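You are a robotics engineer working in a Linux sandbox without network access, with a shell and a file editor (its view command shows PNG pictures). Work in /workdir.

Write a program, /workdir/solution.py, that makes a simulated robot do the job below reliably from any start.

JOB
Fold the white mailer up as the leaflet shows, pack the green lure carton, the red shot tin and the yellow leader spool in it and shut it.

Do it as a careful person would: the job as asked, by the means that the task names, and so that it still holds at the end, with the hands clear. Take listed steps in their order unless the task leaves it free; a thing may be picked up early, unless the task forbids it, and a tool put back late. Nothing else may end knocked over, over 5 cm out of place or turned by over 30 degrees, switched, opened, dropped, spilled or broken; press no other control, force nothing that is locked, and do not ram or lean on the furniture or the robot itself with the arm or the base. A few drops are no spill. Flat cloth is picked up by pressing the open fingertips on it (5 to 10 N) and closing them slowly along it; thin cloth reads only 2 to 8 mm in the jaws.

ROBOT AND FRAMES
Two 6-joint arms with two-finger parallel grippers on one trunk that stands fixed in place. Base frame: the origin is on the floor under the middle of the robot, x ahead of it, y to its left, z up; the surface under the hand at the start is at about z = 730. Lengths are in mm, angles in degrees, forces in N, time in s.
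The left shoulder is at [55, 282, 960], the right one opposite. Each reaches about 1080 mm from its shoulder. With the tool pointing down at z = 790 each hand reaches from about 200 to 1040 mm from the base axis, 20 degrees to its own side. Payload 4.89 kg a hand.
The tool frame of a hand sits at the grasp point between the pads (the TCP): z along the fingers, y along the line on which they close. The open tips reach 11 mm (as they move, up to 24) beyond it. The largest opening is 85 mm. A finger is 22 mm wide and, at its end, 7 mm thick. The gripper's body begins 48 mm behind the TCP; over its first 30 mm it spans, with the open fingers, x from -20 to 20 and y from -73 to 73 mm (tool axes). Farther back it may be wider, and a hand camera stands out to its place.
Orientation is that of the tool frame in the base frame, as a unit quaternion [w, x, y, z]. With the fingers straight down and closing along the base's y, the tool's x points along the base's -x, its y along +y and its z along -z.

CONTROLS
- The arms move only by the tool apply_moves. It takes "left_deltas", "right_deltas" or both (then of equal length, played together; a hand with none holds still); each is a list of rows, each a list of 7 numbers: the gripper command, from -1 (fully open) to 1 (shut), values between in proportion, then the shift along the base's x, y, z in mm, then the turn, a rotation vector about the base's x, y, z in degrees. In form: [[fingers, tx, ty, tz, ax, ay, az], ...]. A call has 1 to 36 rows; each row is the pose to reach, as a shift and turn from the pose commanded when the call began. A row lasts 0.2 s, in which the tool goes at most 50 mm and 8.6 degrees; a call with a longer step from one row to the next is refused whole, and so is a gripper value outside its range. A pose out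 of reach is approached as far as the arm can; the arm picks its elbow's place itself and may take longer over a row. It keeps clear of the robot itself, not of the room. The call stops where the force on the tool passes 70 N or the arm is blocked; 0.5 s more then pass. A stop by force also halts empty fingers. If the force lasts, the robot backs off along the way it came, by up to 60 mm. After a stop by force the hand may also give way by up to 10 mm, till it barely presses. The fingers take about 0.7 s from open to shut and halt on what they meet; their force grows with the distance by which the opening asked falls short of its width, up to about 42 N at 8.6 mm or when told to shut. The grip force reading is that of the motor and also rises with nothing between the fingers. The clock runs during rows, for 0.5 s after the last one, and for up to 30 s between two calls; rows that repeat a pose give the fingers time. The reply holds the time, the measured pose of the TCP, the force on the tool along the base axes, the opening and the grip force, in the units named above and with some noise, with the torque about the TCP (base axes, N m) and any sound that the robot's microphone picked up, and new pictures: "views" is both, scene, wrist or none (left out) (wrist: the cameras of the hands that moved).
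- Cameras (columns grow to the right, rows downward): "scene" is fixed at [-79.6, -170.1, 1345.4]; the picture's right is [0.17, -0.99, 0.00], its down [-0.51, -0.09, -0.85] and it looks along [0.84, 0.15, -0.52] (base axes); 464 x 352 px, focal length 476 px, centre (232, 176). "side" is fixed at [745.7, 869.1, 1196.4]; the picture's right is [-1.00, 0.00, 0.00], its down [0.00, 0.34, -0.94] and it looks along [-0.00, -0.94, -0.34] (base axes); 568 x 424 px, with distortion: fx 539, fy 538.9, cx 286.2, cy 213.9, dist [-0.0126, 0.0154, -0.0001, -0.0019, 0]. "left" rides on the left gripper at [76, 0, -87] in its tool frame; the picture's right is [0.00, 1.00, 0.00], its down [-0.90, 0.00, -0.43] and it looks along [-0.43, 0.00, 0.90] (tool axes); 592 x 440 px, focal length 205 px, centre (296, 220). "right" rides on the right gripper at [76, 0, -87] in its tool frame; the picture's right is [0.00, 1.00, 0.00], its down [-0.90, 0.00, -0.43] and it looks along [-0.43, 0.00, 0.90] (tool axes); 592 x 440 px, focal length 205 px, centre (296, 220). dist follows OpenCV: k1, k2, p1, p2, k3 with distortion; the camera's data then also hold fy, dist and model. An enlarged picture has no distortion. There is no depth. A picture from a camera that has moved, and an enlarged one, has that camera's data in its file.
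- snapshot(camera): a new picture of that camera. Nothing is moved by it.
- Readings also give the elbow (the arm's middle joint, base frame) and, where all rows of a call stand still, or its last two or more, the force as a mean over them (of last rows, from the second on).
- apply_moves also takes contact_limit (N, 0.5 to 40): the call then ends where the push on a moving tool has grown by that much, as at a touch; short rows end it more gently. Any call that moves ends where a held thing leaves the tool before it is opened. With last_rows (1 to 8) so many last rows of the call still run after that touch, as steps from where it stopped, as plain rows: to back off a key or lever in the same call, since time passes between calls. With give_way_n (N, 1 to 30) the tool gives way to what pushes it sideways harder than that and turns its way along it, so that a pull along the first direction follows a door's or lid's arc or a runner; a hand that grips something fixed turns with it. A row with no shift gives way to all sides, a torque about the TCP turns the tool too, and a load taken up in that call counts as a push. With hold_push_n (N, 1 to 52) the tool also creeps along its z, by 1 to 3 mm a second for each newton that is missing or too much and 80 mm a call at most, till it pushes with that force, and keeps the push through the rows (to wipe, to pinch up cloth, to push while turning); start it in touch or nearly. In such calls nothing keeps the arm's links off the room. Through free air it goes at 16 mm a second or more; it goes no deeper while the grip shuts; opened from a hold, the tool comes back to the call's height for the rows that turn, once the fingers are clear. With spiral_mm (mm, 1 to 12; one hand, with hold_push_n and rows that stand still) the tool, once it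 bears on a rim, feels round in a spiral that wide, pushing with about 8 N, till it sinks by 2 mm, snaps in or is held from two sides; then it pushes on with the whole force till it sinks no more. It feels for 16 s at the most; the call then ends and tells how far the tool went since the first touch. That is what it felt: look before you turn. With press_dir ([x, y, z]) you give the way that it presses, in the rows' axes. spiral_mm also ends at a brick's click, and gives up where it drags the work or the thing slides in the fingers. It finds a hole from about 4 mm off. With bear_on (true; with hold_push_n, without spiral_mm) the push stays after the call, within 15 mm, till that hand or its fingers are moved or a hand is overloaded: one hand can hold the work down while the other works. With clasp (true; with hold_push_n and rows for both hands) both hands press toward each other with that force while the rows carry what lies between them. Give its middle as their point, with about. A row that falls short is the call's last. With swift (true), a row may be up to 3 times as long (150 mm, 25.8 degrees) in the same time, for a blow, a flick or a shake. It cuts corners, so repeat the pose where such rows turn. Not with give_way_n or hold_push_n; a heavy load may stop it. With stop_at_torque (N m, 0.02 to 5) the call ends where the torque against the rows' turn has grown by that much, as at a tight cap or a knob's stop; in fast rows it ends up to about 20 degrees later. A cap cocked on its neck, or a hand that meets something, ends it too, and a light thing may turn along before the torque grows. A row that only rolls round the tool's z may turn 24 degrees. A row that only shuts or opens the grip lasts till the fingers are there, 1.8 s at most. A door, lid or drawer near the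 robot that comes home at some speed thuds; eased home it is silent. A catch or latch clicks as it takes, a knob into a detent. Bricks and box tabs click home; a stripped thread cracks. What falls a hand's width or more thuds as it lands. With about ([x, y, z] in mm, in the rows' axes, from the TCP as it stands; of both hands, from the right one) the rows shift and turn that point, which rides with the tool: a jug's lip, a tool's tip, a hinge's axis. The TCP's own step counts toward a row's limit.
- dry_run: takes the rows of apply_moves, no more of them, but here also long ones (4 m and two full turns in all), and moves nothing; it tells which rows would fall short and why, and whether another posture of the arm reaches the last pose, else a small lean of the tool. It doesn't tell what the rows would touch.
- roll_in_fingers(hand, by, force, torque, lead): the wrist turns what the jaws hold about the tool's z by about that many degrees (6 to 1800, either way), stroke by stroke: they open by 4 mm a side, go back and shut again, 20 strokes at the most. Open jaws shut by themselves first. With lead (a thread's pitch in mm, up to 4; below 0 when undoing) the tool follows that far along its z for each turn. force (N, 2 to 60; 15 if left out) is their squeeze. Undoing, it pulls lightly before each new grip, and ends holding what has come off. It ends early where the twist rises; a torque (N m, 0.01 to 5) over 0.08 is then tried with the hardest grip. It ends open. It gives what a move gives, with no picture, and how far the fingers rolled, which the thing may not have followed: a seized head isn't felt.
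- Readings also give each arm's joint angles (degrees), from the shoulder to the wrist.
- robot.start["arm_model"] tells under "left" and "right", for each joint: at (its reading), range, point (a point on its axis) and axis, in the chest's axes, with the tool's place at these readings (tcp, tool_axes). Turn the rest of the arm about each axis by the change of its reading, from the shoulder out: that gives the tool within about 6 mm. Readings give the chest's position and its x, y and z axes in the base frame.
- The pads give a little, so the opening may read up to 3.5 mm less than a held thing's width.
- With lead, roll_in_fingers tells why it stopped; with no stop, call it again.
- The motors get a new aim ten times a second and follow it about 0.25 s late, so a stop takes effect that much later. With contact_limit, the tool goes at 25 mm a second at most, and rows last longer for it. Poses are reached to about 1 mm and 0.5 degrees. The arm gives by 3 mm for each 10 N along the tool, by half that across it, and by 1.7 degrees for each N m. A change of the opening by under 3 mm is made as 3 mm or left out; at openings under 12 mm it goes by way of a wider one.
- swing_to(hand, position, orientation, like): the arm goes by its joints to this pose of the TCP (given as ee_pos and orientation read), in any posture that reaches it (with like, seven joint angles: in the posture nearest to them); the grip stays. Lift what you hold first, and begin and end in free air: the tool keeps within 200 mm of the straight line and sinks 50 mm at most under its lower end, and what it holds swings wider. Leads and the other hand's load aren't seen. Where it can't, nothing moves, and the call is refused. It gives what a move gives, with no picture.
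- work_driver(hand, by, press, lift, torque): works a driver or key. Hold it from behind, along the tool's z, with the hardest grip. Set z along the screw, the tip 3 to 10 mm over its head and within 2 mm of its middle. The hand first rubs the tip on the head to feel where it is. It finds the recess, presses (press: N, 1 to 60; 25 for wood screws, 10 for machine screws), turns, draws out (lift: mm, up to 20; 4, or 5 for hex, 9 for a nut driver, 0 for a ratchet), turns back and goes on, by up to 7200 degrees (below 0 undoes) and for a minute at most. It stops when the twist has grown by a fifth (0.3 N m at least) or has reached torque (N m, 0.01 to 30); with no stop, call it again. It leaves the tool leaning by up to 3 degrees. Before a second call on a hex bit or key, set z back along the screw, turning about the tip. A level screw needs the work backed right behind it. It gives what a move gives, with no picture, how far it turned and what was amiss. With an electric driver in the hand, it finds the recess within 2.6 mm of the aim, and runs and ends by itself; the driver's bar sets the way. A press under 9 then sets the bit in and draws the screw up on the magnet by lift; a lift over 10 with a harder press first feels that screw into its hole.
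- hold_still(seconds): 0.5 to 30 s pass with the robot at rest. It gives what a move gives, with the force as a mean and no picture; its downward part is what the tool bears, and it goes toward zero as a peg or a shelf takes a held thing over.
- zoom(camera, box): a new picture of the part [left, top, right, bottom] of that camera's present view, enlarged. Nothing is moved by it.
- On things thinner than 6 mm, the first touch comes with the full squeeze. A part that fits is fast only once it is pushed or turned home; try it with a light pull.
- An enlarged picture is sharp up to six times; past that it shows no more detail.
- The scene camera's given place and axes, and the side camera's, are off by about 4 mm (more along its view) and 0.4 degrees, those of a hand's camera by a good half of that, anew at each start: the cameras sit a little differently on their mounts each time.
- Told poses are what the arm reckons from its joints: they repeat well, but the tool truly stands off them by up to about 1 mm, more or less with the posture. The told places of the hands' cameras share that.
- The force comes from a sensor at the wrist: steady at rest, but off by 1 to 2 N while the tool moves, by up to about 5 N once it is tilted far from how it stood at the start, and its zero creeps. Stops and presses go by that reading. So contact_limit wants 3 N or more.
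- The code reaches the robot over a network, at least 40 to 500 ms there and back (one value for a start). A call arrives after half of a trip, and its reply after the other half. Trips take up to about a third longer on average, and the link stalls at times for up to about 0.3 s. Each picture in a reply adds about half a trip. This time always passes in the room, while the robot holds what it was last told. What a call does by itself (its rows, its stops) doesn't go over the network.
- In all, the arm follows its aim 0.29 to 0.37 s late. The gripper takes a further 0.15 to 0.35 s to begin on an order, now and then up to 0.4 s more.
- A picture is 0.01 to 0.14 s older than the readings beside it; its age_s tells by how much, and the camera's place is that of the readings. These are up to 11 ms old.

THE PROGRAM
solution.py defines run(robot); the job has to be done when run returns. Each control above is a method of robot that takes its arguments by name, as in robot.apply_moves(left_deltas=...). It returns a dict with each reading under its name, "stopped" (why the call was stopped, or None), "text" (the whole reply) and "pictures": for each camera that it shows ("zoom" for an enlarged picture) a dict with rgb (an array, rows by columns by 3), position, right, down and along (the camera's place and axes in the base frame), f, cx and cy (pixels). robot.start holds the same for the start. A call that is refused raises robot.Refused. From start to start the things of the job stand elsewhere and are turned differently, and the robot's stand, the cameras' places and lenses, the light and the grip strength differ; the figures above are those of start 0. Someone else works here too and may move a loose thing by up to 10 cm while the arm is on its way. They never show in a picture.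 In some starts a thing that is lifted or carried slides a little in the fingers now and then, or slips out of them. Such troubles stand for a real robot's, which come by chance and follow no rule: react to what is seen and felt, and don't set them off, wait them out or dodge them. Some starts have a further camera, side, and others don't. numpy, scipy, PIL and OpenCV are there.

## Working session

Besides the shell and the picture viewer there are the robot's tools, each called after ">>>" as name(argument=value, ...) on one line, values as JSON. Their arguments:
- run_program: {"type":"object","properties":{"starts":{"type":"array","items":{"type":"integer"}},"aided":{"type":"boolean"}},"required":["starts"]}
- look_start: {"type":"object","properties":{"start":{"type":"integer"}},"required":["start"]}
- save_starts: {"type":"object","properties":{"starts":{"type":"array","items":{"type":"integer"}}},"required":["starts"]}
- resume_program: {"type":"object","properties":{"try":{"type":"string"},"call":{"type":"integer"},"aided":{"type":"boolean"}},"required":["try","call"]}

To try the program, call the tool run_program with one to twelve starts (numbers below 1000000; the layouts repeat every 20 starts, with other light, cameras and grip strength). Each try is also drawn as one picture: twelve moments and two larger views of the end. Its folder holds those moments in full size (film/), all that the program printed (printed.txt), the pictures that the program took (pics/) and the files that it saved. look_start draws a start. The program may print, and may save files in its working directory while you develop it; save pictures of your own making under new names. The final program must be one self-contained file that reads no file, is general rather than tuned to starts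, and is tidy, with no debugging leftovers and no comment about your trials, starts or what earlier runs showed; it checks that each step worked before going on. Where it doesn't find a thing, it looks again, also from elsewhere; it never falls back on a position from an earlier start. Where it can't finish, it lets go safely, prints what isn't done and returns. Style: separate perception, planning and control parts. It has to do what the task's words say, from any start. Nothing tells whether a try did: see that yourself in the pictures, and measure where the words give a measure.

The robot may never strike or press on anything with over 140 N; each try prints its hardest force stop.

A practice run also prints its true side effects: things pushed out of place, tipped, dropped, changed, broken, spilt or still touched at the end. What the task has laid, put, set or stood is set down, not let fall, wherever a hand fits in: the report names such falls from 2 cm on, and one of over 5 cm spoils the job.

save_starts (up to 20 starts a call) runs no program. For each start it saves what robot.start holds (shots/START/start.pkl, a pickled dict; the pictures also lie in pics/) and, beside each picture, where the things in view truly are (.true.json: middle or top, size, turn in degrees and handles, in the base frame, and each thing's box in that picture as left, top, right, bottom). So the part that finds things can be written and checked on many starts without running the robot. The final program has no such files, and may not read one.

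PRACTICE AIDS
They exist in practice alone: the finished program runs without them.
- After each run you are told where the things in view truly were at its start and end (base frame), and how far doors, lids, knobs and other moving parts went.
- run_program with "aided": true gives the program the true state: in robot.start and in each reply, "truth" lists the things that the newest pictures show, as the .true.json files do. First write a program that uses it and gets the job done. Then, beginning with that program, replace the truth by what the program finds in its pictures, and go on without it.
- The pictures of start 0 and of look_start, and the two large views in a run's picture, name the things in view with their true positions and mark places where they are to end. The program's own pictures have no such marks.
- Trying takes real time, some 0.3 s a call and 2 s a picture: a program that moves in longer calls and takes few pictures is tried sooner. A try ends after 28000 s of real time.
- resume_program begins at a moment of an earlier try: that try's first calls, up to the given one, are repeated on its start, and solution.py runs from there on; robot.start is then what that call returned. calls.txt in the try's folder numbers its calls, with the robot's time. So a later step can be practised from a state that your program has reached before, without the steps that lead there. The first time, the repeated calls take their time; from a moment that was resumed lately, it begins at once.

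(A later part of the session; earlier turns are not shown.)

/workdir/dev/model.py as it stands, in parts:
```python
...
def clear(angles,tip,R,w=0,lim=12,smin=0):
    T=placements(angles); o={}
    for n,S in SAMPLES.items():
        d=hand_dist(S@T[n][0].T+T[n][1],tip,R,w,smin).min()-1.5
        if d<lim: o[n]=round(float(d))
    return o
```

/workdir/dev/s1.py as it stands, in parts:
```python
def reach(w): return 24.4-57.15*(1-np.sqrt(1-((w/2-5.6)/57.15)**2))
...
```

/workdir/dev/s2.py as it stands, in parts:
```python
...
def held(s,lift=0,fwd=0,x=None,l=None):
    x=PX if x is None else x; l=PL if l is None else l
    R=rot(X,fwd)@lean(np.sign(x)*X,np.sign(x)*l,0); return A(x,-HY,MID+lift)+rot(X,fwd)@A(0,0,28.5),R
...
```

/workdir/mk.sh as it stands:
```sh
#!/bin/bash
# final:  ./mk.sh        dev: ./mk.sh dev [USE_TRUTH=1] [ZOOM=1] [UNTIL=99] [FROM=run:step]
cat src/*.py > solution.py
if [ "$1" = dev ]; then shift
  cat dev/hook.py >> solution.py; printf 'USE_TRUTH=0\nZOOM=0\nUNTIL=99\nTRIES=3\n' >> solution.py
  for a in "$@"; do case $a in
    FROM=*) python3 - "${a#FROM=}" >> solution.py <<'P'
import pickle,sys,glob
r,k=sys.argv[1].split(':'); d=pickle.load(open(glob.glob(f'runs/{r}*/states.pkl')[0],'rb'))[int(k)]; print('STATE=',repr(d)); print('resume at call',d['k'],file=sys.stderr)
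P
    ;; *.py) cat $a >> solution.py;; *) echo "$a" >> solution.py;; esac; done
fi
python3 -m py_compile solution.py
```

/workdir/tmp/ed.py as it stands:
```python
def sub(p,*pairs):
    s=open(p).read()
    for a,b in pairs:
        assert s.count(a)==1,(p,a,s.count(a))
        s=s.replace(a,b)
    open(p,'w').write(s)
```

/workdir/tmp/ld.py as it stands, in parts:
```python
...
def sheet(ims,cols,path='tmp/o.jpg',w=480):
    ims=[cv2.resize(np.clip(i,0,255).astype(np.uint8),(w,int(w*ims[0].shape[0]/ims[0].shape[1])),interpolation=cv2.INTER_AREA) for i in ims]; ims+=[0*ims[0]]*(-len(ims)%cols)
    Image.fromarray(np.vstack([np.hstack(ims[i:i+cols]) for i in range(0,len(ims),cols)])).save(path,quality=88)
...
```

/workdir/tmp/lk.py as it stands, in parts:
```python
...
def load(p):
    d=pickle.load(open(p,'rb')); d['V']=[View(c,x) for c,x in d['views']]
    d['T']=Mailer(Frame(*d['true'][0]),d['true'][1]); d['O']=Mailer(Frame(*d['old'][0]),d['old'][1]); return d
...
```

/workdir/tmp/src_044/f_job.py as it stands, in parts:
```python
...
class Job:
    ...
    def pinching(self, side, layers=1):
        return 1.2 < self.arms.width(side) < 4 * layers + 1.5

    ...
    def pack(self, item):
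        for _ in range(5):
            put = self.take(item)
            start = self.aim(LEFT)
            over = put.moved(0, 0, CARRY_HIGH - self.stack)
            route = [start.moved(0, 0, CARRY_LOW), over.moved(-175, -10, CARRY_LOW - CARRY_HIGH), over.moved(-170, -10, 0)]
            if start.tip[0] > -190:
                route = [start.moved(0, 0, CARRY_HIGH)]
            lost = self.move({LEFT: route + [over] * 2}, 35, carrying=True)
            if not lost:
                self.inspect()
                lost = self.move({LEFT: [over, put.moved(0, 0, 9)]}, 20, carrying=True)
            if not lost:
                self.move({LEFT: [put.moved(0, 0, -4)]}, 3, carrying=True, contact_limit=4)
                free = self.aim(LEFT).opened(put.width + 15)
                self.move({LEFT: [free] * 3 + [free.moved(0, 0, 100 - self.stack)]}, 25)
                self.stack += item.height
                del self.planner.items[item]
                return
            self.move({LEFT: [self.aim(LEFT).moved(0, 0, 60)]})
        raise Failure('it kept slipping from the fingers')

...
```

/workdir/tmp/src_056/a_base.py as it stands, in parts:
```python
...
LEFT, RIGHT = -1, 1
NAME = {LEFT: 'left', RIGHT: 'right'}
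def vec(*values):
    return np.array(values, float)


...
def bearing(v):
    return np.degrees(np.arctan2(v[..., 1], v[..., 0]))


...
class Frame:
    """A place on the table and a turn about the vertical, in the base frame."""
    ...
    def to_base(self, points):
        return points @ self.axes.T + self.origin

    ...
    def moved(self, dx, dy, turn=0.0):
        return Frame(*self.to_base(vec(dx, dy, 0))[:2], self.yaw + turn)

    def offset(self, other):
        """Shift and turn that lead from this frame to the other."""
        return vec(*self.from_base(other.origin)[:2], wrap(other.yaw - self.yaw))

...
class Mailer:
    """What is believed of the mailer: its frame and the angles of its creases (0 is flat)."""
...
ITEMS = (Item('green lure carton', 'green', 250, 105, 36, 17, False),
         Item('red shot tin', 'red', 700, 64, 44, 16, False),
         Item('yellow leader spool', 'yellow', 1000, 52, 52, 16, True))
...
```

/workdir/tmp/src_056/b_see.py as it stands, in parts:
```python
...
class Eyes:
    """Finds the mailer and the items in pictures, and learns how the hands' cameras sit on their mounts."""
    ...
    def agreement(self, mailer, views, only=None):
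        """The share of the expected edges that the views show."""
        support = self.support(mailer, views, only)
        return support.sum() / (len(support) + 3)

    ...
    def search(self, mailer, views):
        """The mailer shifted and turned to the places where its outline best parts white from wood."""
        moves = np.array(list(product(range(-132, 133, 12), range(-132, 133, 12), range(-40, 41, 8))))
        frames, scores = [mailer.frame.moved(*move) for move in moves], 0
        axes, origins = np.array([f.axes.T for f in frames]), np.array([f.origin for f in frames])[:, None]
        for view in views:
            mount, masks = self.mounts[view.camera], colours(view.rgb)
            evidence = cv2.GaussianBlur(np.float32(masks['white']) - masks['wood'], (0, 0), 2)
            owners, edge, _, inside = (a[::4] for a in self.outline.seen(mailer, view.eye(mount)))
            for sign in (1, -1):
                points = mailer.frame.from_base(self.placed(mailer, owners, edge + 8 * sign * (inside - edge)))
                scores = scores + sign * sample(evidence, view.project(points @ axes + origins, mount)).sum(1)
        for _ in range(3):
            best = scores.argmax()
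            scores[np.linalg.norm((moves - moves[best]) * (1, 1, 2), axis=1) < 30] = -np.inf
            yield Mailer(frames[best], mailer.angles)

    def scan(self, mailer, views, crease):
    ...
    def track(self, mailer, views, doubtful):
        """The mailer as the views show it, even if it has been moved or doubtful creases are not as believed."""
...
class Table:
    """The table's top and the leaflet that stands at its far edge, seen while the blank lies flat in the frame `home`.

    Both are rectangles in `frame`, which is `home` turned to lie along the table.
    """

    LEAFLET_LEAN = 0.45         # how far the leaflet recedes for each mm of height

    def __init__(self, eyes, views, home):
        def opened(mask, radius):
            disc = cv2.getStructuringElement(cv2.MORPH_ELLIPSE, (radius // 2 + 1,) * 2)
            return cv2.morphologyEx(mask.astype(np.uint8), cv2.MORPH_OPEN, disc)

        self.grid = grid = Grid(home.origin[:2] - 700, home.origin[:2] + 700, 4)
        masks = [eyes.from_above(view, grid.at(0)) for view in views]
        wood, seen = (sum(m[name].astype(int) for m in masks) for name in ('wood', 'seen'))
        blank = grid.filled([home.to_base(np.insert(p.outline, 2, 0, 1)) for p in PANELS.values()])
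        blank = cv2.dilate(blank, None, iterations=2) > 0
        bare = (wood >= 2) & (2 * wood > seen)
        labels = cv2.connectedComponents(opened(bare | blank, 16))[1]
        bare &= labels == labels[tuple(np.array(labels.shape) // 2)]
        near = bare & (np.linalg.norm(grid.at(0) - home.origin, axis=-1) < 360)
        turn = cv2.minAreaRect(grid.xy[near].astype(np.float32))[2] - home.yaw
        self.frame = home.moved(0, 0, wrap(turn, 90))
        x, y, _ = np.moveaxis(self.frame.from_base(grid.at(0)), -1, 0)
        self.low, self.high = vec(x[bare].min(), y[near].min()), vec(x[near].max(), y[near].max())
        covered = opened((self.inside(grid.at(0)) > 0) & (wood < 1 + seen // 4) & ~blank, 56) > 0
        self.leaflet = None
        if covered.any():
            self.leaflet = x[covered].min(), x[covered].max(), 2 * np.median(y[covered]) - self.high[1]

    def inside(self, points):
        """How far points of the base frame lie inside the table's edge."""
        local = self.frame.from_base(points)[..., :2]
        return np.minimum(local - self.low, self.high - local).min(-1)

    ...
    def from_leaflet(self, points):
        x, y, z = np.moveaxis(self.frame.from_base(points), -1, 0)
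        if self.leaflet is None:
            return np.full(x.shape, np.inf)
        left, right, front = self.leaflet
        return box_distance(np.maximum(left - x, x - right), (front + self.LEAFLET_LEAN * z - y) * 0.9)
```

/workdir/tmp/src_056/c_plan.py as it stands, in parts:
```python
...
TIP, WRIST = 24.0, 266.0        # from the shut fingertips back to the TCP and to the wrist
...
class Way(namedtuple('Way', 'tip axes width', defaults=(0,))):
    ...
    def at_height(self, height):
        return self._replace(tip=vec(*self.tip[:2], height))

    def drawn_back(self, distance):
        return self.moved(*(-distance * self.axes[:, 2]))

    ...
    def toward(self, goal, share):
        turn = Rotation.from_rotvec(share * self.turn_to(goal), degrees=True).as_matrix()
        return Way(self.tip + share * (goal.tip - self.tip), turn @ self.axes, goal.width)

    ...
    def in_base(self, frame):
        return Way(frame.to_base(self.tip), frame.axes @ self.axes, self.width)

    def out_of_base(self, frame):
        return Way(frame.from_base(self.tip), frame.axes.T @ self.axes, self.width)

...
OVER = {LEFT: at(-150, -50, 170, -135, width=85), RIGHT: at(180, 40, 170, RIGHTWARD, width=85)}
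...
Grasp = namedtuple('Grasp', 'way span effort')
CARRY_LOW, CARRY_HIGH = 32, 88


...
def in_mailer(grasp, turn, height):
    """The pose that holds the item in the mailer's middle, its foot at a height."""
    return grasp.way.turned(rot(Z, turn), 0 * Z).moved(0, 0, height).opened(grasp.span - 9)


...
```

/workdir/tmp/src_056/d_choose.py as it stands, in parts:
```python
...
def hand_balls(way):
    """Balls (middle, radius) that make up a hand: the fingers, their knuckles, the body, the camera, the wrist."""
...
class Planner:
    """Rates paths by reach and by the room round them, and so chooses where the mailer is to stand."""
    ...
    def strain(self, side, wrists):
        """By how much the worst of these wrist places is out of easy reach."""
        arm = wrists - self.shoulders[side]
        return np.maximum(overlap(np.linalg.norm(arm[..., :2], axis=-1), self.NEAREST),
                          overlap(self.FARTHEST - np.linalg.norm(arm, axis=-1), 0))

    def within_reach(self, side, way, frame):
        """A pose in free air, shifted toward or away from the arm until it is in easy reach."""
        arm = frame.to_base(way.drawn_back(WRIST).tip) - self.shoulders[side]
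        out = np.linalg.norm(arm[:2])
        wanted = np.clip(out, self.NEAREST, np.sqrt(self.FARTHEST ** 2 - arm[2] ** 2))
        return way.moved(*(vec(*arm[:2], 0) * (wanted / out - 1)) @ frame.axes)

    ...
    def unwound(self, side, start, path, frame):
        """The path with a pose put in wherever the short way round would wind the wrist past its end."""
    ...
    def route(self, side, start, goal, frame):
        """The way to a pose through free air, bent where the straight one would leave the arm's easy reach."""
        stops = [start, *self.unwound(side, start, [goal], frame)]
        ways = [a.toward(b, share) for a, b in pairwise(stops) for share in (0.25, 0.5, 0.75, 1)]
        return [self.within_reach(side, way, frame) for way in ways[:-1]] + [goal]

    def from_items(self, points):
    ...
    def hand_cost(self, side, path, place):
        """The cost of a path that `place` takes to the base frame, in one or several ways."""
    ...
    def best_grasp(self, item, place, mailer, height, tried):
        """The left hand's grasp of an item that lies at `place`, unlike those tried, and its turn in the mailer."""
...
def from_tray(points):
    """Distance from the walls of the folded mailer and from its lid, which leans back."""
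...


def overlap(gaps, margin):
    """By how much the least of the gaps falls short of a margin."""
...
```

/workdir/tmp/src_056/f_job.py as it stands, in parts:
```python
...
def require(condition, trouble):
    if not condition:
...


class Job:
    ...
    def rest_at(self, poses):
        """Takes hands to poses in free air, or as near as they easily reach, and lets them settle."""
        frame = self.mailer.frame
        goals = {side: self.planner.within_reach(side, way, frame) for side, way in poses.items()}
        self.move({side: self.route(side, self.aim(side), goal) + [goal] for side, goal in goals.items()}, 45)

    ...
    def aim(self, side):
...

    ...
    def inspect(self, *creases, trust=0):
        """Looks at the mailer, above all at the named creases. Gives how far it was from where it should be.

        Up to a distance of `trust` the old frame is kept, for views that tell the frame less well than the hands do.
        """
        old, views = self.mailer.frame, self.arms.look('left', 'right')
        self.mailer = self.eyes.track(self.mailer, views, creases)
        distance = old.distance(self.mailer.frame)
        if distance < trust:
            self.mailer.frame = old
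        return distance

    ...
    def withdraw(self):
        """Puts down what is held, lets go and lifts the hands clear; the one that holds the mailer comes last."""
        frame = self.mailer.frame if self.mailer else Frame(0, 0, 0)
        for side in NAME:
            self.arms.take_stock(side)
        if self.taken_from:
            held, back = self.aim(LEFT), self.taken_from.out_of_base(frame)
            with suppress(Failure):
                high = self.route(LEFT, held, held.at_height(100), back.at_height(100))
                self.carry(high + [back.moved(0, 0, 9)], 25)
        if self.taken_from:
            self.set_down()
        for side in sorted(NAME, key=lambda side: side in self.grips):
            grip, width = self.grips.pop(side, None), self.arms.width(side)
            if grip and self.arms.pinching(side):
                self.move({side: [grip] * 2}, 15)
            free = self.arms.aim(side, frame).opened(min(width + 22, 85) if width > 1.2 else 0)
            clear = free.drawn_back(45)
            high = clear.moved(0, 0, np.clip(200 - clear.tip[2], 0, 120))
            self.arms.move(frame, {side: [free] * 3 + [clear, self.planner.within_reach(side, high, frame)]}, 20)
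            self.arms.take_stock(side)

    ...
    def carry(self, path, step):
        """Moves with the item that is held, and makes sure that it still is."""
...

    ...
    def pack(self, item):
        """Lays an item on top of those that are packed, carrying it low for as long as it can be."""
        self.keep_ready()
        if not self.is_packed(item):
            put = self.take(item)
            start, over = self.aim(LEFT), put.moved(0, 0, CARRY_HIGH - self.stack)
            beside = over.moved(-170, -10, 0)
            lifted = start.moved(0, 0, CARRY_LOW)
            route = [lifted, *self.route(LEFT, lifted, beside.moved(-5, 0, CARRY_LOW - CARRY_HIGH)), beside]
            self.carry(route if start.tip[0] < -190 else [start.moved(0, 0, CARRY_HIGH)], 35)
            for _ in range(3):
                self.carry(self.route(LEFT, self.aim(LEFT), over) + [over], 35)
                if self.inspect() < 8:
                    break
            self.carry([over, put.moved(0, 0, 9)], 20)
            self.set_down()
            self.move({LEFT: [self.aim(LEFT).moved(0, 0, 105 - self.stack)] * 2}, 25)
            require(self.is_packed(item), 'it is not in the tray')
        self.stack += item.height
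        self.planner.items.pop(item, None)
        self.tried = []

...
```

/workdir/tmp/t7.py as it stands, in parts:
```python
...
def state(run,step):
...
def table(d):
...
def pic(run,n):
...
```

View /workdir/tmp/o.jpg

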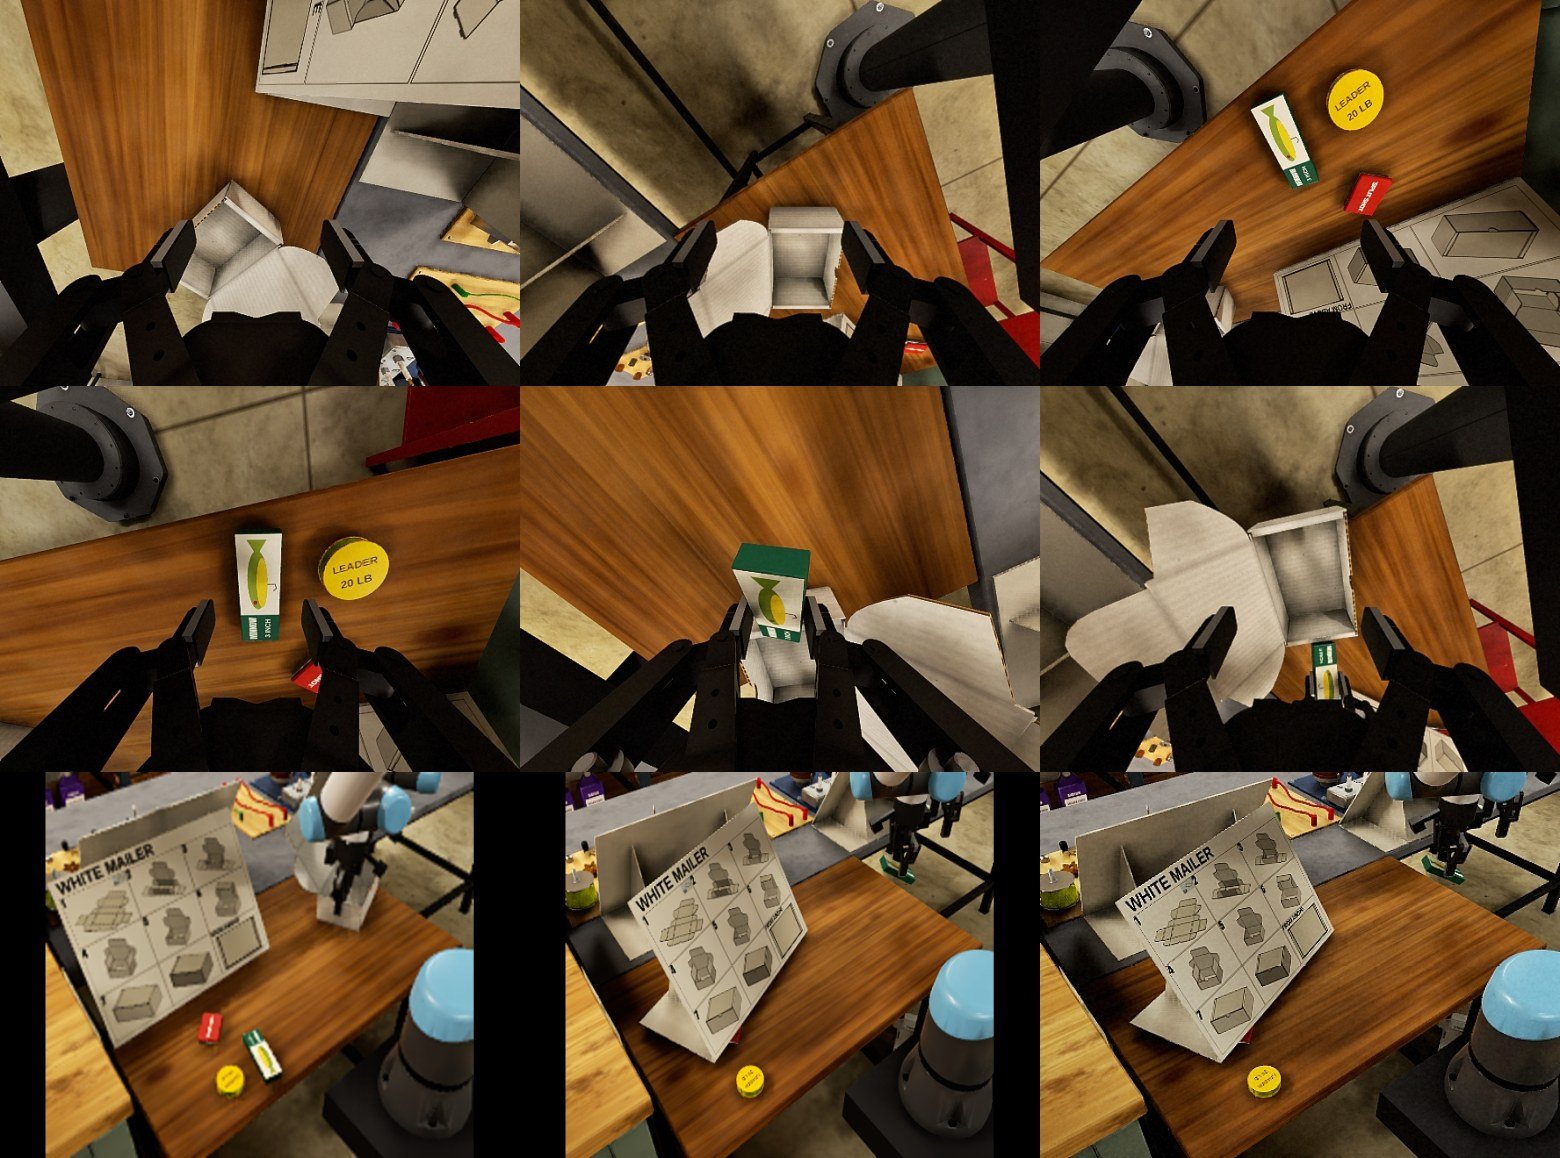

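```bash
cd /workdir; cat > tmp/t15.py <<'E'
__name__='x'
exec(open('tmp/t7.py').read())
import os
def planner(d):
    P=Planner.__new__(Planner); P.shoulders=d['shoulders']; P.table=table(d); P.items={i:Frame(*d['items'][i.name]) for i in ITEMS if i.name in d['items']}; return P
if len(sys.argv)>1:
  for r in sorted(glob.glob('runs/05*_start*')):
    r=r[5:]
    try: d=state(r,10)
    except Exception as e: continue
    T=table(d); print(r,'table',T.low,T.high,'leaf',np.array(T.leaflet),'stand',T.frame.offset(Frame(*d['frame'])).round(),[T.frame.offset(Frame(*f)).round()[:2] for f in d['items'].values()])
  r='056_start78'; d=state(r,10); P=planner(d); M=Mailer(Frame(*d['frame']),d['angles']); item=ITEMS[0]; pl=P.items.pop(item)
  g,turn=P.best_grasp(item,pl,M,3,[]); start=g.way.in_base(pl).out_of_base(M.frame).opened(g.span-9); put=in_mailer(g,turn,3)
  over=put.moved(0,0,85); beside=over.moved(-170,-10,0); lifted=start.moved(0,0,32)
  route=[lifted,*P.route(LEFT,lifted,beside.moved(-5,0,-56),M.frame),beside]+P.route(LEFT,beside,over,M.frame)
  for w in route:
    b=np.array(hand_balls(w)); print(w.tip,'cam',bearing(w.axes[:,0]).round(),'z',w.axes[:,2],'leaf',(P.table.from_leaflet(M.frame.to_base(b[:,:3]))-b[:,3]).min().round(),'tray',(from_tray(b[:,:3])-b[:,3]).min().round())
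E
python3 tmp/t15.py 1
```

```text
050_start21 table [-610.9 -135.8] [217.8 330.9] leaf [-596.8 -189.5  138.6] stand [-42. -46.  -7.] [array([-303.,  -13.]), array([-405.,  -46.]), array([-544.,  -30.])]
050_start22 table [-599.6 -121.6] [229.1 345.1] leaf [-469.5 -175.4  175.4] stand [-39. -40.  -6.] [array([-364.,  -21.]), array([-288.,   69.])]
050_start25 table [-545.9  -93.3] [274.4 359.2] leaf [-545.9 -121.6  172.5] stand [123. -20.   1.] [array([-271.,   64.]), array([-342.,  114.]), array([-410.,   32.])]
050_start27 table [-610.9 -187.9] [213.8 281.3] leaf [-514.3 -193.7  114.9] stand [ 25. -96.  -6.] [array([-328.,  -58.]), array([-485.,  -76.]), array([-228., -134.])]
050_start28 table [-619.4 -169.7] [212.1 299.8] leaf [-608.1 -195.2  101.8] stand [-42. -83.  -5.] [array([-511.,  -22.]), array([-365.,    0.]), array([-315.,  -86.])]
050_start29 table [-612.1  -98.7] [218.5 359.5] leaf [-612.  -184.2  177.6] stand [-16. -19.  -7.] [array([-385.,    3.]), array([-535.,   -8.]), array([-339.,  111.])]
050_start30 table [-582.7 -169.7] [243.2 297. ] leaf [-582.7 -161.2   99. ] stand [ -0. -82.  -5.] [array([-230.,  -88.]), array([-429.,   24.]), array([-420.,  -85.])]
050_start38 table [-571.7 -110.9] [256.  352.6] leaf [-570.2 -150.   158. ] stand [138.  91. -46.] [array([-333.,  -43.]), array([-386.,   64.]), array([-416.,  -53.])]
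054_start21 table [-610.9 -135.8] [220.6 330.9] leaf [-596.8 -189.5  138.6] stand [ -3. -43.  -7.] [array([-303.,  -13.]), array([-405.,  -46.]), array([-544.,  -29.])]
054_start46 table [-560. -164.] [265.9 302.6] leaf [-537.4 -138.6  104.7] stand [ 45. -69. -12.] [array([-374.,    0.]), array([-305.,  -99.]), array([-215., -107.])]
054_start51 table [-523.3 -127.3] [305.5 339.4] leaf [-514.8  -99.   152.7] stand [ 10. -53.  -2.] [array([-273.,  -38.]), array([-421.,  -72.]), array([-438.,   30.])]
054_start53 table [-557.2 -116. ] [268.7 350.7] leaf [-554.4 -135.8  135.8] stand [-18. -25. -11.] [array([-301.,  111.]), array([-472.,  -15.]), array([-362.,    3.])]
054_start54 table [-579.8 -147.1] [246.1 316.8] leaf [-577.  -158.4  118.8] stand [ -3. -71.   0.] [array([-271.,  -10.]), array([-358.,  -40.]), array([-439.,  -74.])]
054_start56 table [-535.2 -131.4] [292.4 333.8] leaf [-528.  -109.2  136.9] stand [-47. -35. -10.] [array([-220.,  -63.]), array([-359.,  -43.]), array([-288.,   80.])]
054_start57 table [-605.7  -91.8] [222.2 359.3] leaf [-601.  -181.9  179.5] stand [-17.  -3. -11.] [array([-289.,   94.]), array([-401.,   71.]), array([-452.,  -11.])]
054_start59 table [-591.1 -161.2] [231.9 305.5] leaf [-588.3 -172.5  107.5] stand [-18. -86.  -2.] [array([-319.,   29.]), array([-474.,  -25.]), array([-386.,  -93.])]
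055_start44 table [-594. -181.] [231.9 282.8] leaf [-594.  -172.5   84.9] stand [ -74. -104.   -4.] [array([-267.,  -84.]), array([-426.,   -4.]), array([-463., -119.])]
055_start52 table [-593.5  -90.1] [235.  359.4] leaf [-542.8 -166.6  187.8] stand [-113.    3.  -13.] [array([-344.,   -3.]), array([-299.,  116.]), array([-419.,  112.])]
055_start53 table [-557.2 -116. ] [268.7 350.7] leaf [-554.4 -135.8  141.4] stand [ 32. -11.  -9.] [array([-302.,  111.]), array([-472.,  -15.]), array([-361.,    3.])]
055_start65 table [-557.2  -93.3] [280.  359.2] leaf [-531.7 -124.5  200.8] stand [ 53. -11.   6.] [array([-272.,   67.]), array([-345.,  119.]), array([-410.,   33.])]
056_start73 table [-560. -116.] [268.7 350.7] leaf [-560.  -135.8  158.4] stand [ 33. -14. -11.] [array([-300.,  111.]), array([-471.,  -14.]), array([-364.,    4.])]
056_start75 table [-588.3 -138.6] [237.6 328.1] leaf [-562.9 -166.9  130.1] stand [  3. -68.  -1.] [array([-320.,  -22.]), array([-470.,   64.]), array([-436.,  -78.])]
056_start78 table [-572. -112.] [256. 356.] leaf [-388. -152.  164.] stand [100. 158. -33.] [array([-334.,  -45.]), array([-384.,   70.]), array([-416.,  -48.])]
056_start85 table [-548.7  -93.3] [280.  359.2] leaf [-435.6 -124.5  183.8] stand [ 92. -26.  -0.] [array([-271.,   65.]), array([-343.,  117.]), array([-410.,   29.])]
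[-252.5 -407.4   34.5] cam -69.0 z [ 0.  0. -1.] leaf 193.0 tray 336.0
[-233.1 -308.    34.5] cam -97.0 z [ 0.  0. -1.] leaf 122.0 tray 255.0
[-213.7 -208.7   34.5] cam -124.0 z [ 0.  0. -1.] leaf 47.0 tray 169.0
[-194.4 -109.3   34.5] cam -152.0 z [ 0.  0. -1.] leaf 12.0 tray 99.0
[-175.   -10.    34.5] cam 180.0 z [ 0.  0. -1.] leaf 6.0 tray 39.0
[-170.   -10.    90.5] cam 180.0 z [ 0.  0. -1.] leaf 10.0 tray 60.0
[-127.5   -7.5   90.5] cam 180.0 z [ 0.  0. -1.] leaf 47.0 tray 36.0
[-85.   -5.   90.5] cam 180.0 z [ 0.  0. -1.] leaf 85.0 tray 24.0
[-42.5  -2.5  90.5] cam 180.0 z [ 0.  0. -1.] leaf 125.0 tray 27.0
[ 0.   0.  90.5] cam 180.0 z [ 0.  0. -1.] leaf 166.0 tray 30.0
```

```bash
cd /workdir; python3 - <<'E'
import json,glob,re,collections
n=set()
for f in glob.glob('shots/100/**/*.true.json',recursive=True):
    d=json.load(open(f)); n|={t['name'] for t in (d if isinstance(d,list) else d.get('things',[]))}
print([x for x in n if 'mailer ' not in x])
A=collections.defaultdict(list)
for f in glob.glob('runs/05[0-6]_*/moves.txt'):
    step=None
    for l in open(f):
        if l.startswith('---'): step=int(l.split()[1])
        m=re.search(r' a(0\.\d\d) ',l)
        if m and '056_start78' not in f: A[step].append((float(m.group(1)),f[5:16],l.split()[0]))
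for s in sorted(A): v=sorted(A[s]); print(s,len(v),v[:2],v[len(v)//2][0])
E
ls runs/056_start78/pics | head -30 | tr '\n' ' '; ls runs/056_start85/pics | head -20 | tr '\n' ' '
```

```text
['green lure carton', 'red shot tin', 'yellow leader spool', 'white mailer']
2 23 [(0.84, '050_start30', 'look26'), (0.84, '054_start46', 'look26')] 0.88
3 46 [(0.78, '056_start75', 'look42'), (0.8, '050_start38', 'look52')] 0.88
4 36 [(0.76, '056_start75', 'look48'), (0.77, '050_start38', 'look74')] 0.86
6 46 [(0.69, '055_start65', 'look74'), (0.69, '056_start75', 'look60')] 0.8
7 36 [(0.7, '050_start38', 'look95'), (0.78, '050_start27', 'look70')] 0.84
9 65 [(0.64, '050_start38', 'look112'), (0.68, '050_start38', 'look116')] 0.8
10 39 [(0.62, '050_start25', 'look104'), (0.65, '050_start22', 'look107')] 0.78
11 43 [(0.65, '055_start44', 'look156'), (0.75, '050_start27', 'look122')] 0.79
12 47 [(0.57, '056_start85', 'look151'), (0.66, '050_start25', 'look153')] 0.79
13 81 [(0.69, '054_start21', 'look164'), (0.69, '056_start75', 'look168')] 0.8
14 21 [(0.69, '054_start21', 'look181'), (0.7, '054_start51', 'look182')] 0.79
15 14 [(0.48, '054_start57', 'look190'), (0.53, '056_start85', 'look186')] 0.7
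16 28 [(0.73, '050_start22', 'look176'), (0.75, '050_start28', 'look173')] 0.87
000_left.json 000_left.png 000_right.json 000_right.png 000_scene.json 000_scene.png 000_side.json 000_side.png 002_left.json 002_left.png 004_right.json 004_right.png 006_left.json 006_left.png 008_right.json 008_right.png 011_left.json 011_left.png 012_right.json 012_right.png 021_left.json 021_left.png 022_right.json 022_right.png 025_left.json 025_left.png 026_right.json 026_right.png 027_scene.json 027_scene.png 000_left.json 000_left.png 000_right.json 000_right.png 000_scene.json 000_scene.png 000_side.json 000_side.png 003_left.json 003_left.png 004_right.json 004_right.png 006_left.json 006_left.png 007_right.json 007_right.png 010_left.json 010_left.png 011_right.json 011_right.png 
```

```bash
cd /workdir; cat > tmp/t16.py <<'E'
__name__='x'
exec(open('tmp/t7.py').read())
import os,inspect
src=open('src/b_see.py').read().replace("        self.leaflet = None\n","        self.leaflet = None; self.dbg=(covered,x,y,wood,seen)\n")
exec(src)
ims=[]
for r in sorted(glob.glob('runs/05[0-6]_start*'),key=lambda r:int(r.split('start')[1])%20):
    r=r[5:]
    try: d=state(r,1)
    except Exception as e: continue
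    ns=sorted(n[:-4] for n in os.listdir(f'runs/{r}/pics') if n.endswith('png'))
    hand=[n for n in ns if not n.startswith('000') and n.split('_')[1] in('left','right')][:4]
    views=[pic(r,n) for n in hand+['000_scene','000_left','000_right']]
    E=Eyes(); E.mounts=d['mounts']; T=Table(E,views,Frame(*d['frame']))
    c,x,y,wood,seen=T.dbg
    cols=np.round(x[c]/20); fr=[y[c][cols==k].min() for k in np.unique(cols)]
    print(r,int(r.split('start')[1])%20,T.high,np.array(T.leaflet),'colmedian',np.median(fr).round(),'min',y[c].min().round(),'p5',np.percentile(y[c],5).round())
    if r[4:] in('start78','start85','start53','start65','start38','start22'):
        ims.append(np.dstack([c*255.,wood*36.,seen*36.]))
sheet(ims,4,w=380)
E
python3 tmp/t16.py
```

```text
050_start21 1 [220.6 330.9] [-596.8 -189.5  132.9] colmedian 133.0 min 133.0 p5 144.0
054_start21 1 [220.6 330.9] [-596.8 -189.5  138.6] colmedian 133.0 min 133.0 p5 144.0
050_start22 2 [229.1 345.1] [-359.2 -175.4  158.4] colmedian 157.0 min 147.0 p5 164.0
055_start44 4 [231.9 282.8] [-594.  -172.5   84.9] colmedian 85.0 min 82.0 p5 96.0
056_start85 5 [280.  359.2] [-435.6 -124.5  183.8] colmedian 175.0 min 175.0 p5 187.0
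055_start65 5 [280.  359.2] [-531.7 -124.5  200.8] colmedian 209.0 min 175.0 p5 198.0
050_start25 5 [277.2 359.2] [-543.1 -121.6  178.2] colmedian 175.0 min 173.0 p5 184.0
054_start46 6 [265.9 302.6] [-537.4 -138.6  104.7] colmedian 105.0 min 102.0 p5 116.0
050_start27 7 [214.1 281.1] [-404.4 -194.   101.3] colmedian 92.0 min 79.0 p5 98.0
050_start28 8 [212.1 299.8] [-599.6 -195.2  107.5] colmedian 105.0 min 102.0 p5 116.0
050_start29 9 [218.3 359.5] [-612.  -184.6  177. ] colmedian 179.0 min 175.0 p5 187.0
050_start30 10 [246.1 297. ] [-582.7 -161.2  110.3] colmedian 132.0 min 99.0 p5 127.0
054_start51 11 [305.5 339.4] [-514.8  -99.   152.7] colmedian 144.0 min 144.0 p5 156.0
055_start52 12 [235.  359.4] [-542.8 -166.6  187.8] colmedian 188.0 min 186.0 p5 198.0
054_start53 13 [268.7 350.7] [-554.4 -135.8  135.8] colmedian 147.0 min 105.0 p5 147.0
055_start53 13 [268.7 350.7] [-554.4 -135.8  141.4] colmedian 147.0 min 105.0 p5 150.0
056_start73 13 [268.7 350.7] [-560.  -135.8  158.4] colmedian 160.0 min 122.0 p5 161.0
054_start54 14 [246.1 316.8] [-577.  -158.4  118.8] colmedian 119.0 min 116.0 p5 127.0
056_start75 15 [237.6 328.1] [-562.9 -166.9  130.1] colmedian 130.0 min 130.0 p5 141.0
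054_start56 16 [292.4 333.8] [-528.  -109.2  136.9] colmedian 137.0 min 135.0 p5 148.0
054_start57 17 [222.2 359.3] [-601.  -181.9  179.5] colmedian 183.0 min 180.0 p5 191.0
056_start78 18 [256. 356.] [-388. -152.  164.] colmedian 160.0 min 156.0 p5 172.0
050_start38 18 [256. 352.] [-568. -148.  168.] colmedian 164.0 min 160.0 p5 176.0
054_start59 19 [231.9 305.5] [-588.3 -172.5  107.5] colmedian 107.0 min 105.0 p5 119.0
```

View /workdir/tmp/o.jpg

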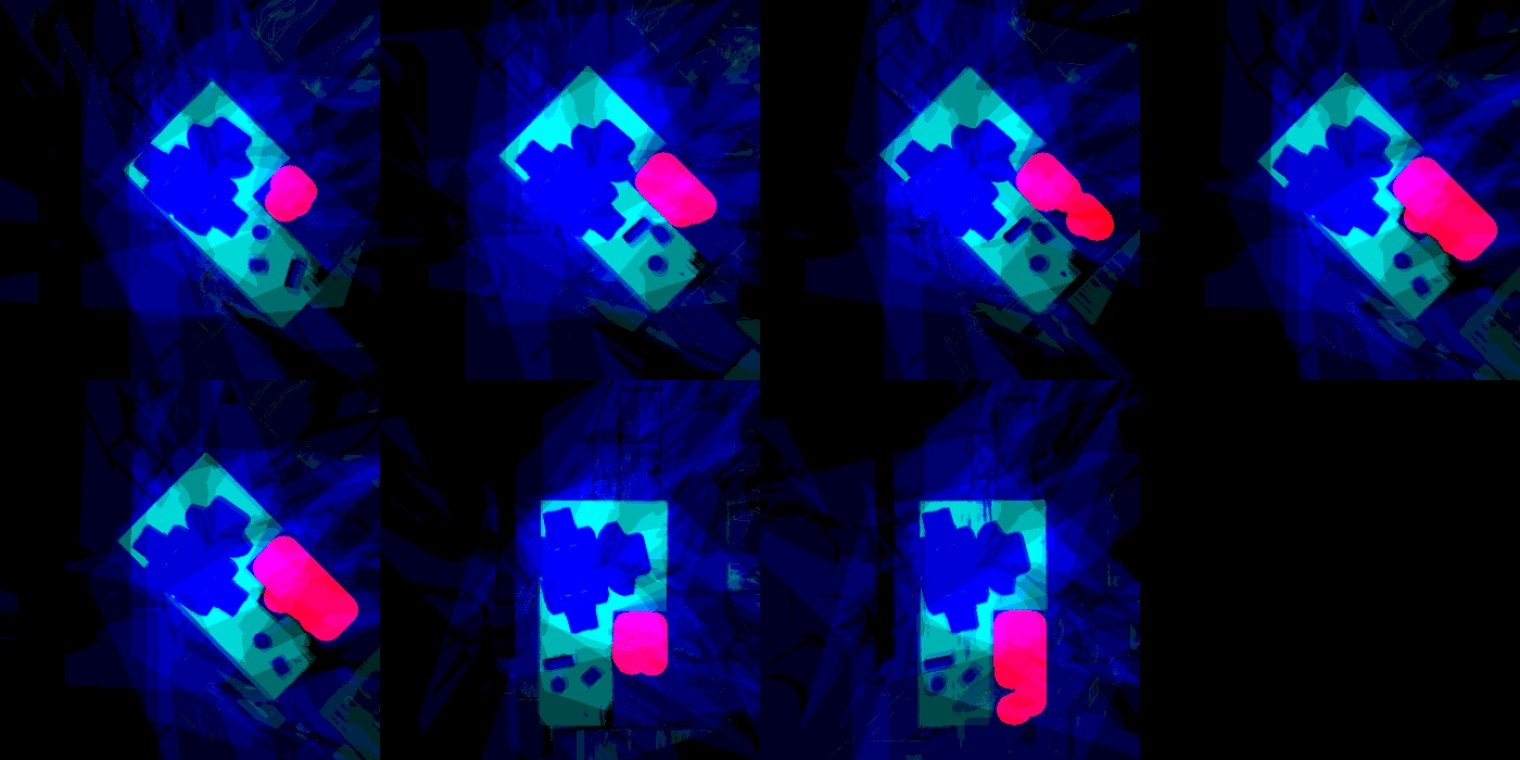

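```bash
cd /workdir
python3 - <<'E'
exec(open('tmp/ed.py').read())
sub('src/b_see.py',
("    LEAFLET_LEAN = 0.45         # how far the leaflet recedes for each mm of height\n",
 "    LEAFLET_WIDTH = 420\n    LEAFLET_LEAN = 0.45         # how far the leaflet recedes for each mm of height\n"),
("""        self.leaflet = None
        if covered.any():
            self.leaflet = x[covered].min(), x[covered].max(), 2 * np.median(y[covered]) - self.high[1]
""","""        self.leaflet = None
        if covered.any():
            self.leaflet = x[covered].max() - self.LEAFLET_WIDTH, x[covered].max(), np.percentile(y[covered], 3) - 6
"""))
sub('src/c_plan.py',
("CARRY_LOW, CARRY_HIGH = 32, 88\n",
"""CARRY_LOW, CARRY_HIGH = 32, 104
LOAD = 60                       # a ball of this radius round the fingertips takes in any item that is held
GATES = ((-176, -10), (-170, -70), (-150, -125), (-80, -138))      # where a carried item may rise to pass the walls
"""))
sub('src/d_choose.py',
('''    def within_reach(self, side, way, frame):
        """A pose in free air, shifted toward or away from the arm until it is in easy reach."""
''','''    def leaflet_room(self, way, frame):
        """The gap between the leaflet and a hand with its load."""
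        balls = np.array(hand_balls(way) + [(*way.tip, LOAD)])
        return np.min(self.table.from_leaflet(frame.to_base(balls[:, :3])) - balls[:, 3])

    def eased(self, side, way, frame):
        """A pose in free air, shifted until it is clear of the leaflet and in easy reach."""
        while self.table and self.leaflet_room(way, frame) < 20:
            way = way.moved(*-10 * self.table.frame.axes[:, 1] @ frame.axes)
'''),
('''        """The way to a pose through free air, bent where the straight one would leave the arm's easy reach."""
        stops = [start, *self.unwound(side, start, [goal], frame)]
        ways = [a.toward(b, share) for a, b in pairwise(stops) for share in (0.25, 0.5, 0.75, 1)]
        return [self.within_reach(side, way, frame) for way in ways[:-1]] + [goal]
''','''        """The way to a pose through free air, bent round the leaflet and kept in easy reach."""
        ways = []
        for a, b in pairwise([start, *self.unwound(side, start, [goal], frame)]):
            count = max(int(np.linalg.norm(b.tip - a.tip) / 70) + 1, 4)
            ways += [a.toward(b, (k + 1) / count) for k in range(count)]
        return [self.eased(side, way, frame) for way in ways[:-1]] + [goal]

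    def carry_route(self, start, over, frame):
        """The left hand's way with an item up to the height of the pose over the tray: by a gate, if one is clear."""
        def by(gate):
            low = over._replace(tip=vec(*gate, lifted.tip[2]))
            return [lifted, *self.route(LEFT, lifted, low, frame), low.at_height(over.tip[2])]

        def cost(path):
            tips = np.array([way.tip for way in path])
            return (3 * overlap(from_tray(tips) - LOAD, 15) + overlap(self.table.inside(frame.to_base(tips[-1:])), 20)
                    + 2 * max(25 - self.leaflet_room(path[-2], frame), 0)
                    + self.hand_cost(LEFT, path[-2:], frame.to_base))

        lifted = start.moved(0, 0, CARRY_LOW)
        best = min(map(by, GATES), key=cost)
        return best if cost(best) < 25 else [start.at_height(over.tip[2])]
'''))
s=open('src/f_job.py').read().replace('within_reach','eased'); open('src/f_job.py','w').write(s)
sub('src/f_job.py',
('"""Takes hands to poses in free air, or as near as they easily reach, and lets them settle."""','"""Takes hands to poses in free air, or as near as they easily get, and lets them settle."""'),
("""        self.mailer = self.eyes.track(self.mailer, views, creases)
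        distance = old.distance(self.mailer.frame)
""","""        found = self.eyes.track(self.mailer, views, creases)
        require(trust or self.eyes.agreement(found, views) > 0.33, 'the mailer is not to be seen')
        self.mailer, distance = found, old.distance(found.frame)
"""),
("""        for _ in range(3):
            self.rest_at({side: OVER[side] for side in NAME if not self.arms.pinching(side)})
            if self.inspect(*creases) < 15:
                return
""","""        rise = 0
        for _ in range(4):
            self.rest_at({side: OVER[side].moved(0, 0, rise) for side in NAME if not self.arms.pinching(side)})
            try:
                if self.inspect(*creases) < 15:
                    return
            except Failure:
                rise += 45
"""),
("""                high = self.route(LEFT, held, held.at_height(100), back.at_height(100))
""","""                high = self.route(LEFT, held, held.at_height(CARRY_HIGH), back.at_height(CARRY_HIGH))
"""),
("""            start, over = self.aim(LEFT), put.moved(0, 0, CARRY_HIGH - self.stack)
            beside = over.moved(-170, -10, 0)
            lifted = start.moved(0, 0, CARRY_LOW)
            route = [lifted, *self.route(LEFT, lifted, beside.moved(-5, 0, CARRY_LOW - CARRY_HIGH)), beside]
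            self.carry(route if start.tip[0] < -190 else [start.moved(0, 0, CARRY_HIGH)], 35)
""","""            over = put.moved(0, 0, CARRY_HIGH - self.stack)
            self.carry(self.planner.carry_route(self.aim(LEFT), over, self.mailer.frame), 35)
"""))
E
cat > tmp/t17.py <<'E'
import sys; sys.argv=sys.argv[:1]
exec(open('tmp/t15.py').read())
for r in sorted(glob.glob('runs/05[0-6]_start*'),key=lambda r:int(r.split('start')[1])%20):
    r=r[5:]
    try: d=state(r,10)
    except Exception: continue
    P=planner(d); l=P.table.leaflet; P.table.leaflet=(l[1]-420,l[1],l[2]); M=Mailer(Frame(*d['frame']),d['angles']); h=3; out=[]
    for item in ITEMS:
        if item not in P.items: continue
        pl=P.items.pop(item); g,turn=P.best_grasp(item,pl,M,h,[]); start=g.way.in_base(pl).out_of_base(M.frame).opened(g.span-9); put=in_mailer(g,turn,h)
        over=put.moved(0,0,CARRY_HIGH-h); t=time.time(); rt=P.carry_route(start,over,M.frame); t=time.time()-t; h+=item.height
        rt2=P.route(LEFT,rt[-1],over,M.frame)
        out.append(f'{rt[-1].tip[:2].round()} n{len(rt)} leaf{min(P.leaflet_room(w,M.frame) for w in rt[1:]+rt2):.0f}/{P.leaflet_room(start,M.frame):.0f} tray{(from_tray(np.array([w.tip for w in rt]))).min():.0f} st{P.strain(LEFT,M.frame.to_base(np.array([w.drawn_back(WRIST).tip for w in rt+rt2]))):.0f}')
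    print(r[4:],*out,sep=' | ')
print(t)
E
python3 tmp/t17.py; awk 'length>120{print FILENAME":"FNR}' src/*.py
```

```text
start21 | [-176.  -10.] n6 leaf95/77 tray80 st0 | [-176.  -10.] n6 leaf109/107 tray80 st0 | [-176.  -10.] n7 leaf106/93 tray80 st0
start21 | [-176.  -10.] n6 leaf94/77 tray80 st0 | [-176.  -10.] n6 leaf106/107 tray80 st0 | [-176.  -10.] n8 leaf105/92 tray80 st0
start22 | [-176.  -10.] n6 leaf131/116 tray80 st0 | [-176.  -10.] n6 leaf71/35 tray80 st0
start44 | [-176.  -10.] n6 leaf109/93 tray80 st0 | [-176.  -10.] n6 leaf55/20 tray80 st0 | [-176.  -10.] n6 leaf120/123 tray80 st0
start85 | [-176.  -10.] n6 leaf84/48 tray80 st0 | [-176.  -10.] n7 leaf40/-1 tray80 st0 | [-176.  -10.] n7 leaf105/81 tray80 st0
start65 | [-176.  -10.] n6 leaf99/62 tray80 st0 | [-176.  -10.] n6 leaf62/13 tray80 st0 | [-176.  -10.] n7 leaf118/92 tray80 st0
start25 | [-176.  -10.] n6 leaf74/39 tray80 st0 | [-176.  -10.] n7 leaf32/-9 tray80 st0 | [-176.  -10.] n8 leaf91/67 tray80 st0
start46 | [-176.  -10.] n6 leaf58/35 tray80 st0 | [-176.  -10.] n6 leaf86/123 tray80 st0 | [-176.  -10.] n6 leaf86/131 tray80 st0
start27 | [-176.  -10.] n6 leaf116/97 tray80 st0 | [-176.  -10.] n7 leaf127/112 tray80 st0 | [-176.  -10.] n6 leaf138/164 tray80 st0
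start28 | [-176.  -10.] n7 leaf77/53 tray80 st0 | [-176.  -10.] n6 leaf63/32 tray80 st0 | [-176.  -10.] n6 leaf115/109 tray80 st0
start29 | [-176.  -10.] n6 leaf113/98 tray80 st0 | [-176.  -10.] n7 leaf119/108 tray80 st0 | [-176.  -10.] n6 leaf39/-0 tray80 st0
start30 | [-176.  -10.] n6 leaf111/110 tray80 st0 | [-176.  -10.] n6 leaf44/8 tray80 st0 | [-176.  -10.] n6 leaf110/105 tray80 st0
start51 | [-176.  -10.] n6 leaf130/113 tray80 st0 | [-176.  -10.] n6 leaf143/143 tray80 st0 | [-176.  -10.] n7 leaf80/51 tray80 st0
start52 | [-176.  -10.] n6 leaf94/113 tray80 st0 | [-170.  -70.] n6 leaf50/5 tray74 st0 | [-176.  -10.] n6 leaf39/8 tray80 st0
start53 | [-176.  -10.] n6 leaf20/-36 tray80 st0 | [-176.  -10.] n6 leaf76/76 tray80 st0 | [-176.  -10.] n6 leaf73/60 tray80 st0
start53 | [-176.  -10.] n6 leaf24/-30 tray80 st0 | [-176.  -10.] n7 leaf74/81 tray80 st0 | [-176.  -10.] n6 leaf74/64 tray80 st0
start73 | [-176.  -10.] n6 leaf20/-15 tray80 st0 | [-176.  -10.] n7 leaf87/96 tray80 st0 | [-176.  -10.] n6 leaf86/79 tray80 st0
start54 | [-176.  -10.] n6 leaf86/57 tray80 st0 | [-176.  -10.] n6 leaf106/84 tray80 st0 | [-176.  -10.] n6 leaf128/114 tray80 st0
start75 | [-176.  -10.] n6 leaf103/78 tray80 st0 | [-176.  -10.] n7 leaf38/-1 tray80 st0 | [-176.  -10.] n6 leaf139/128 tray80 st0
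start56 | [-176.  -10.] n6 leaf92/121 tray69 st0 | [-176.  -10.] n6 leaf91/102 tray80 st0 | [-176.  -10.] n6 leaf26/-9 tray80 st0
start57 | [-176.  -10.] n6 leaf48/18 tray80 st0 | [-176.  -10.] n6 leaf63/38 tray80 st0 | [-176.  -10.] n6 leaf97/112 tray80 st0
start78 | [ -80. -138.] n7 leaf59/129 tray80 st0 | [ -80. -138.] n7 leaf29/25 tray80 st0 | [ -80. -138.] n8 leaf53/131 tray80 st0
start38 | [-176.  -10.] n9 leaf24/122 tray78 st0 | [-176.  -10.] n8 leaf21/25 tray80 st0 | [-176.  -10.] n10 leaf21/130 tray80 st0
start59 | [-176.  -10.] n6 leaf52/12 tray80 st0 | [-176.  -10.] n7 leaf85/60 tray80 st0 | [-176.  -10.] n6 leaf132/121 tray80 st0
0.005663633346557617
```

```bash
cd /workdir; ./mk.sh dev TRIES=4
```

```text
(no output)
```

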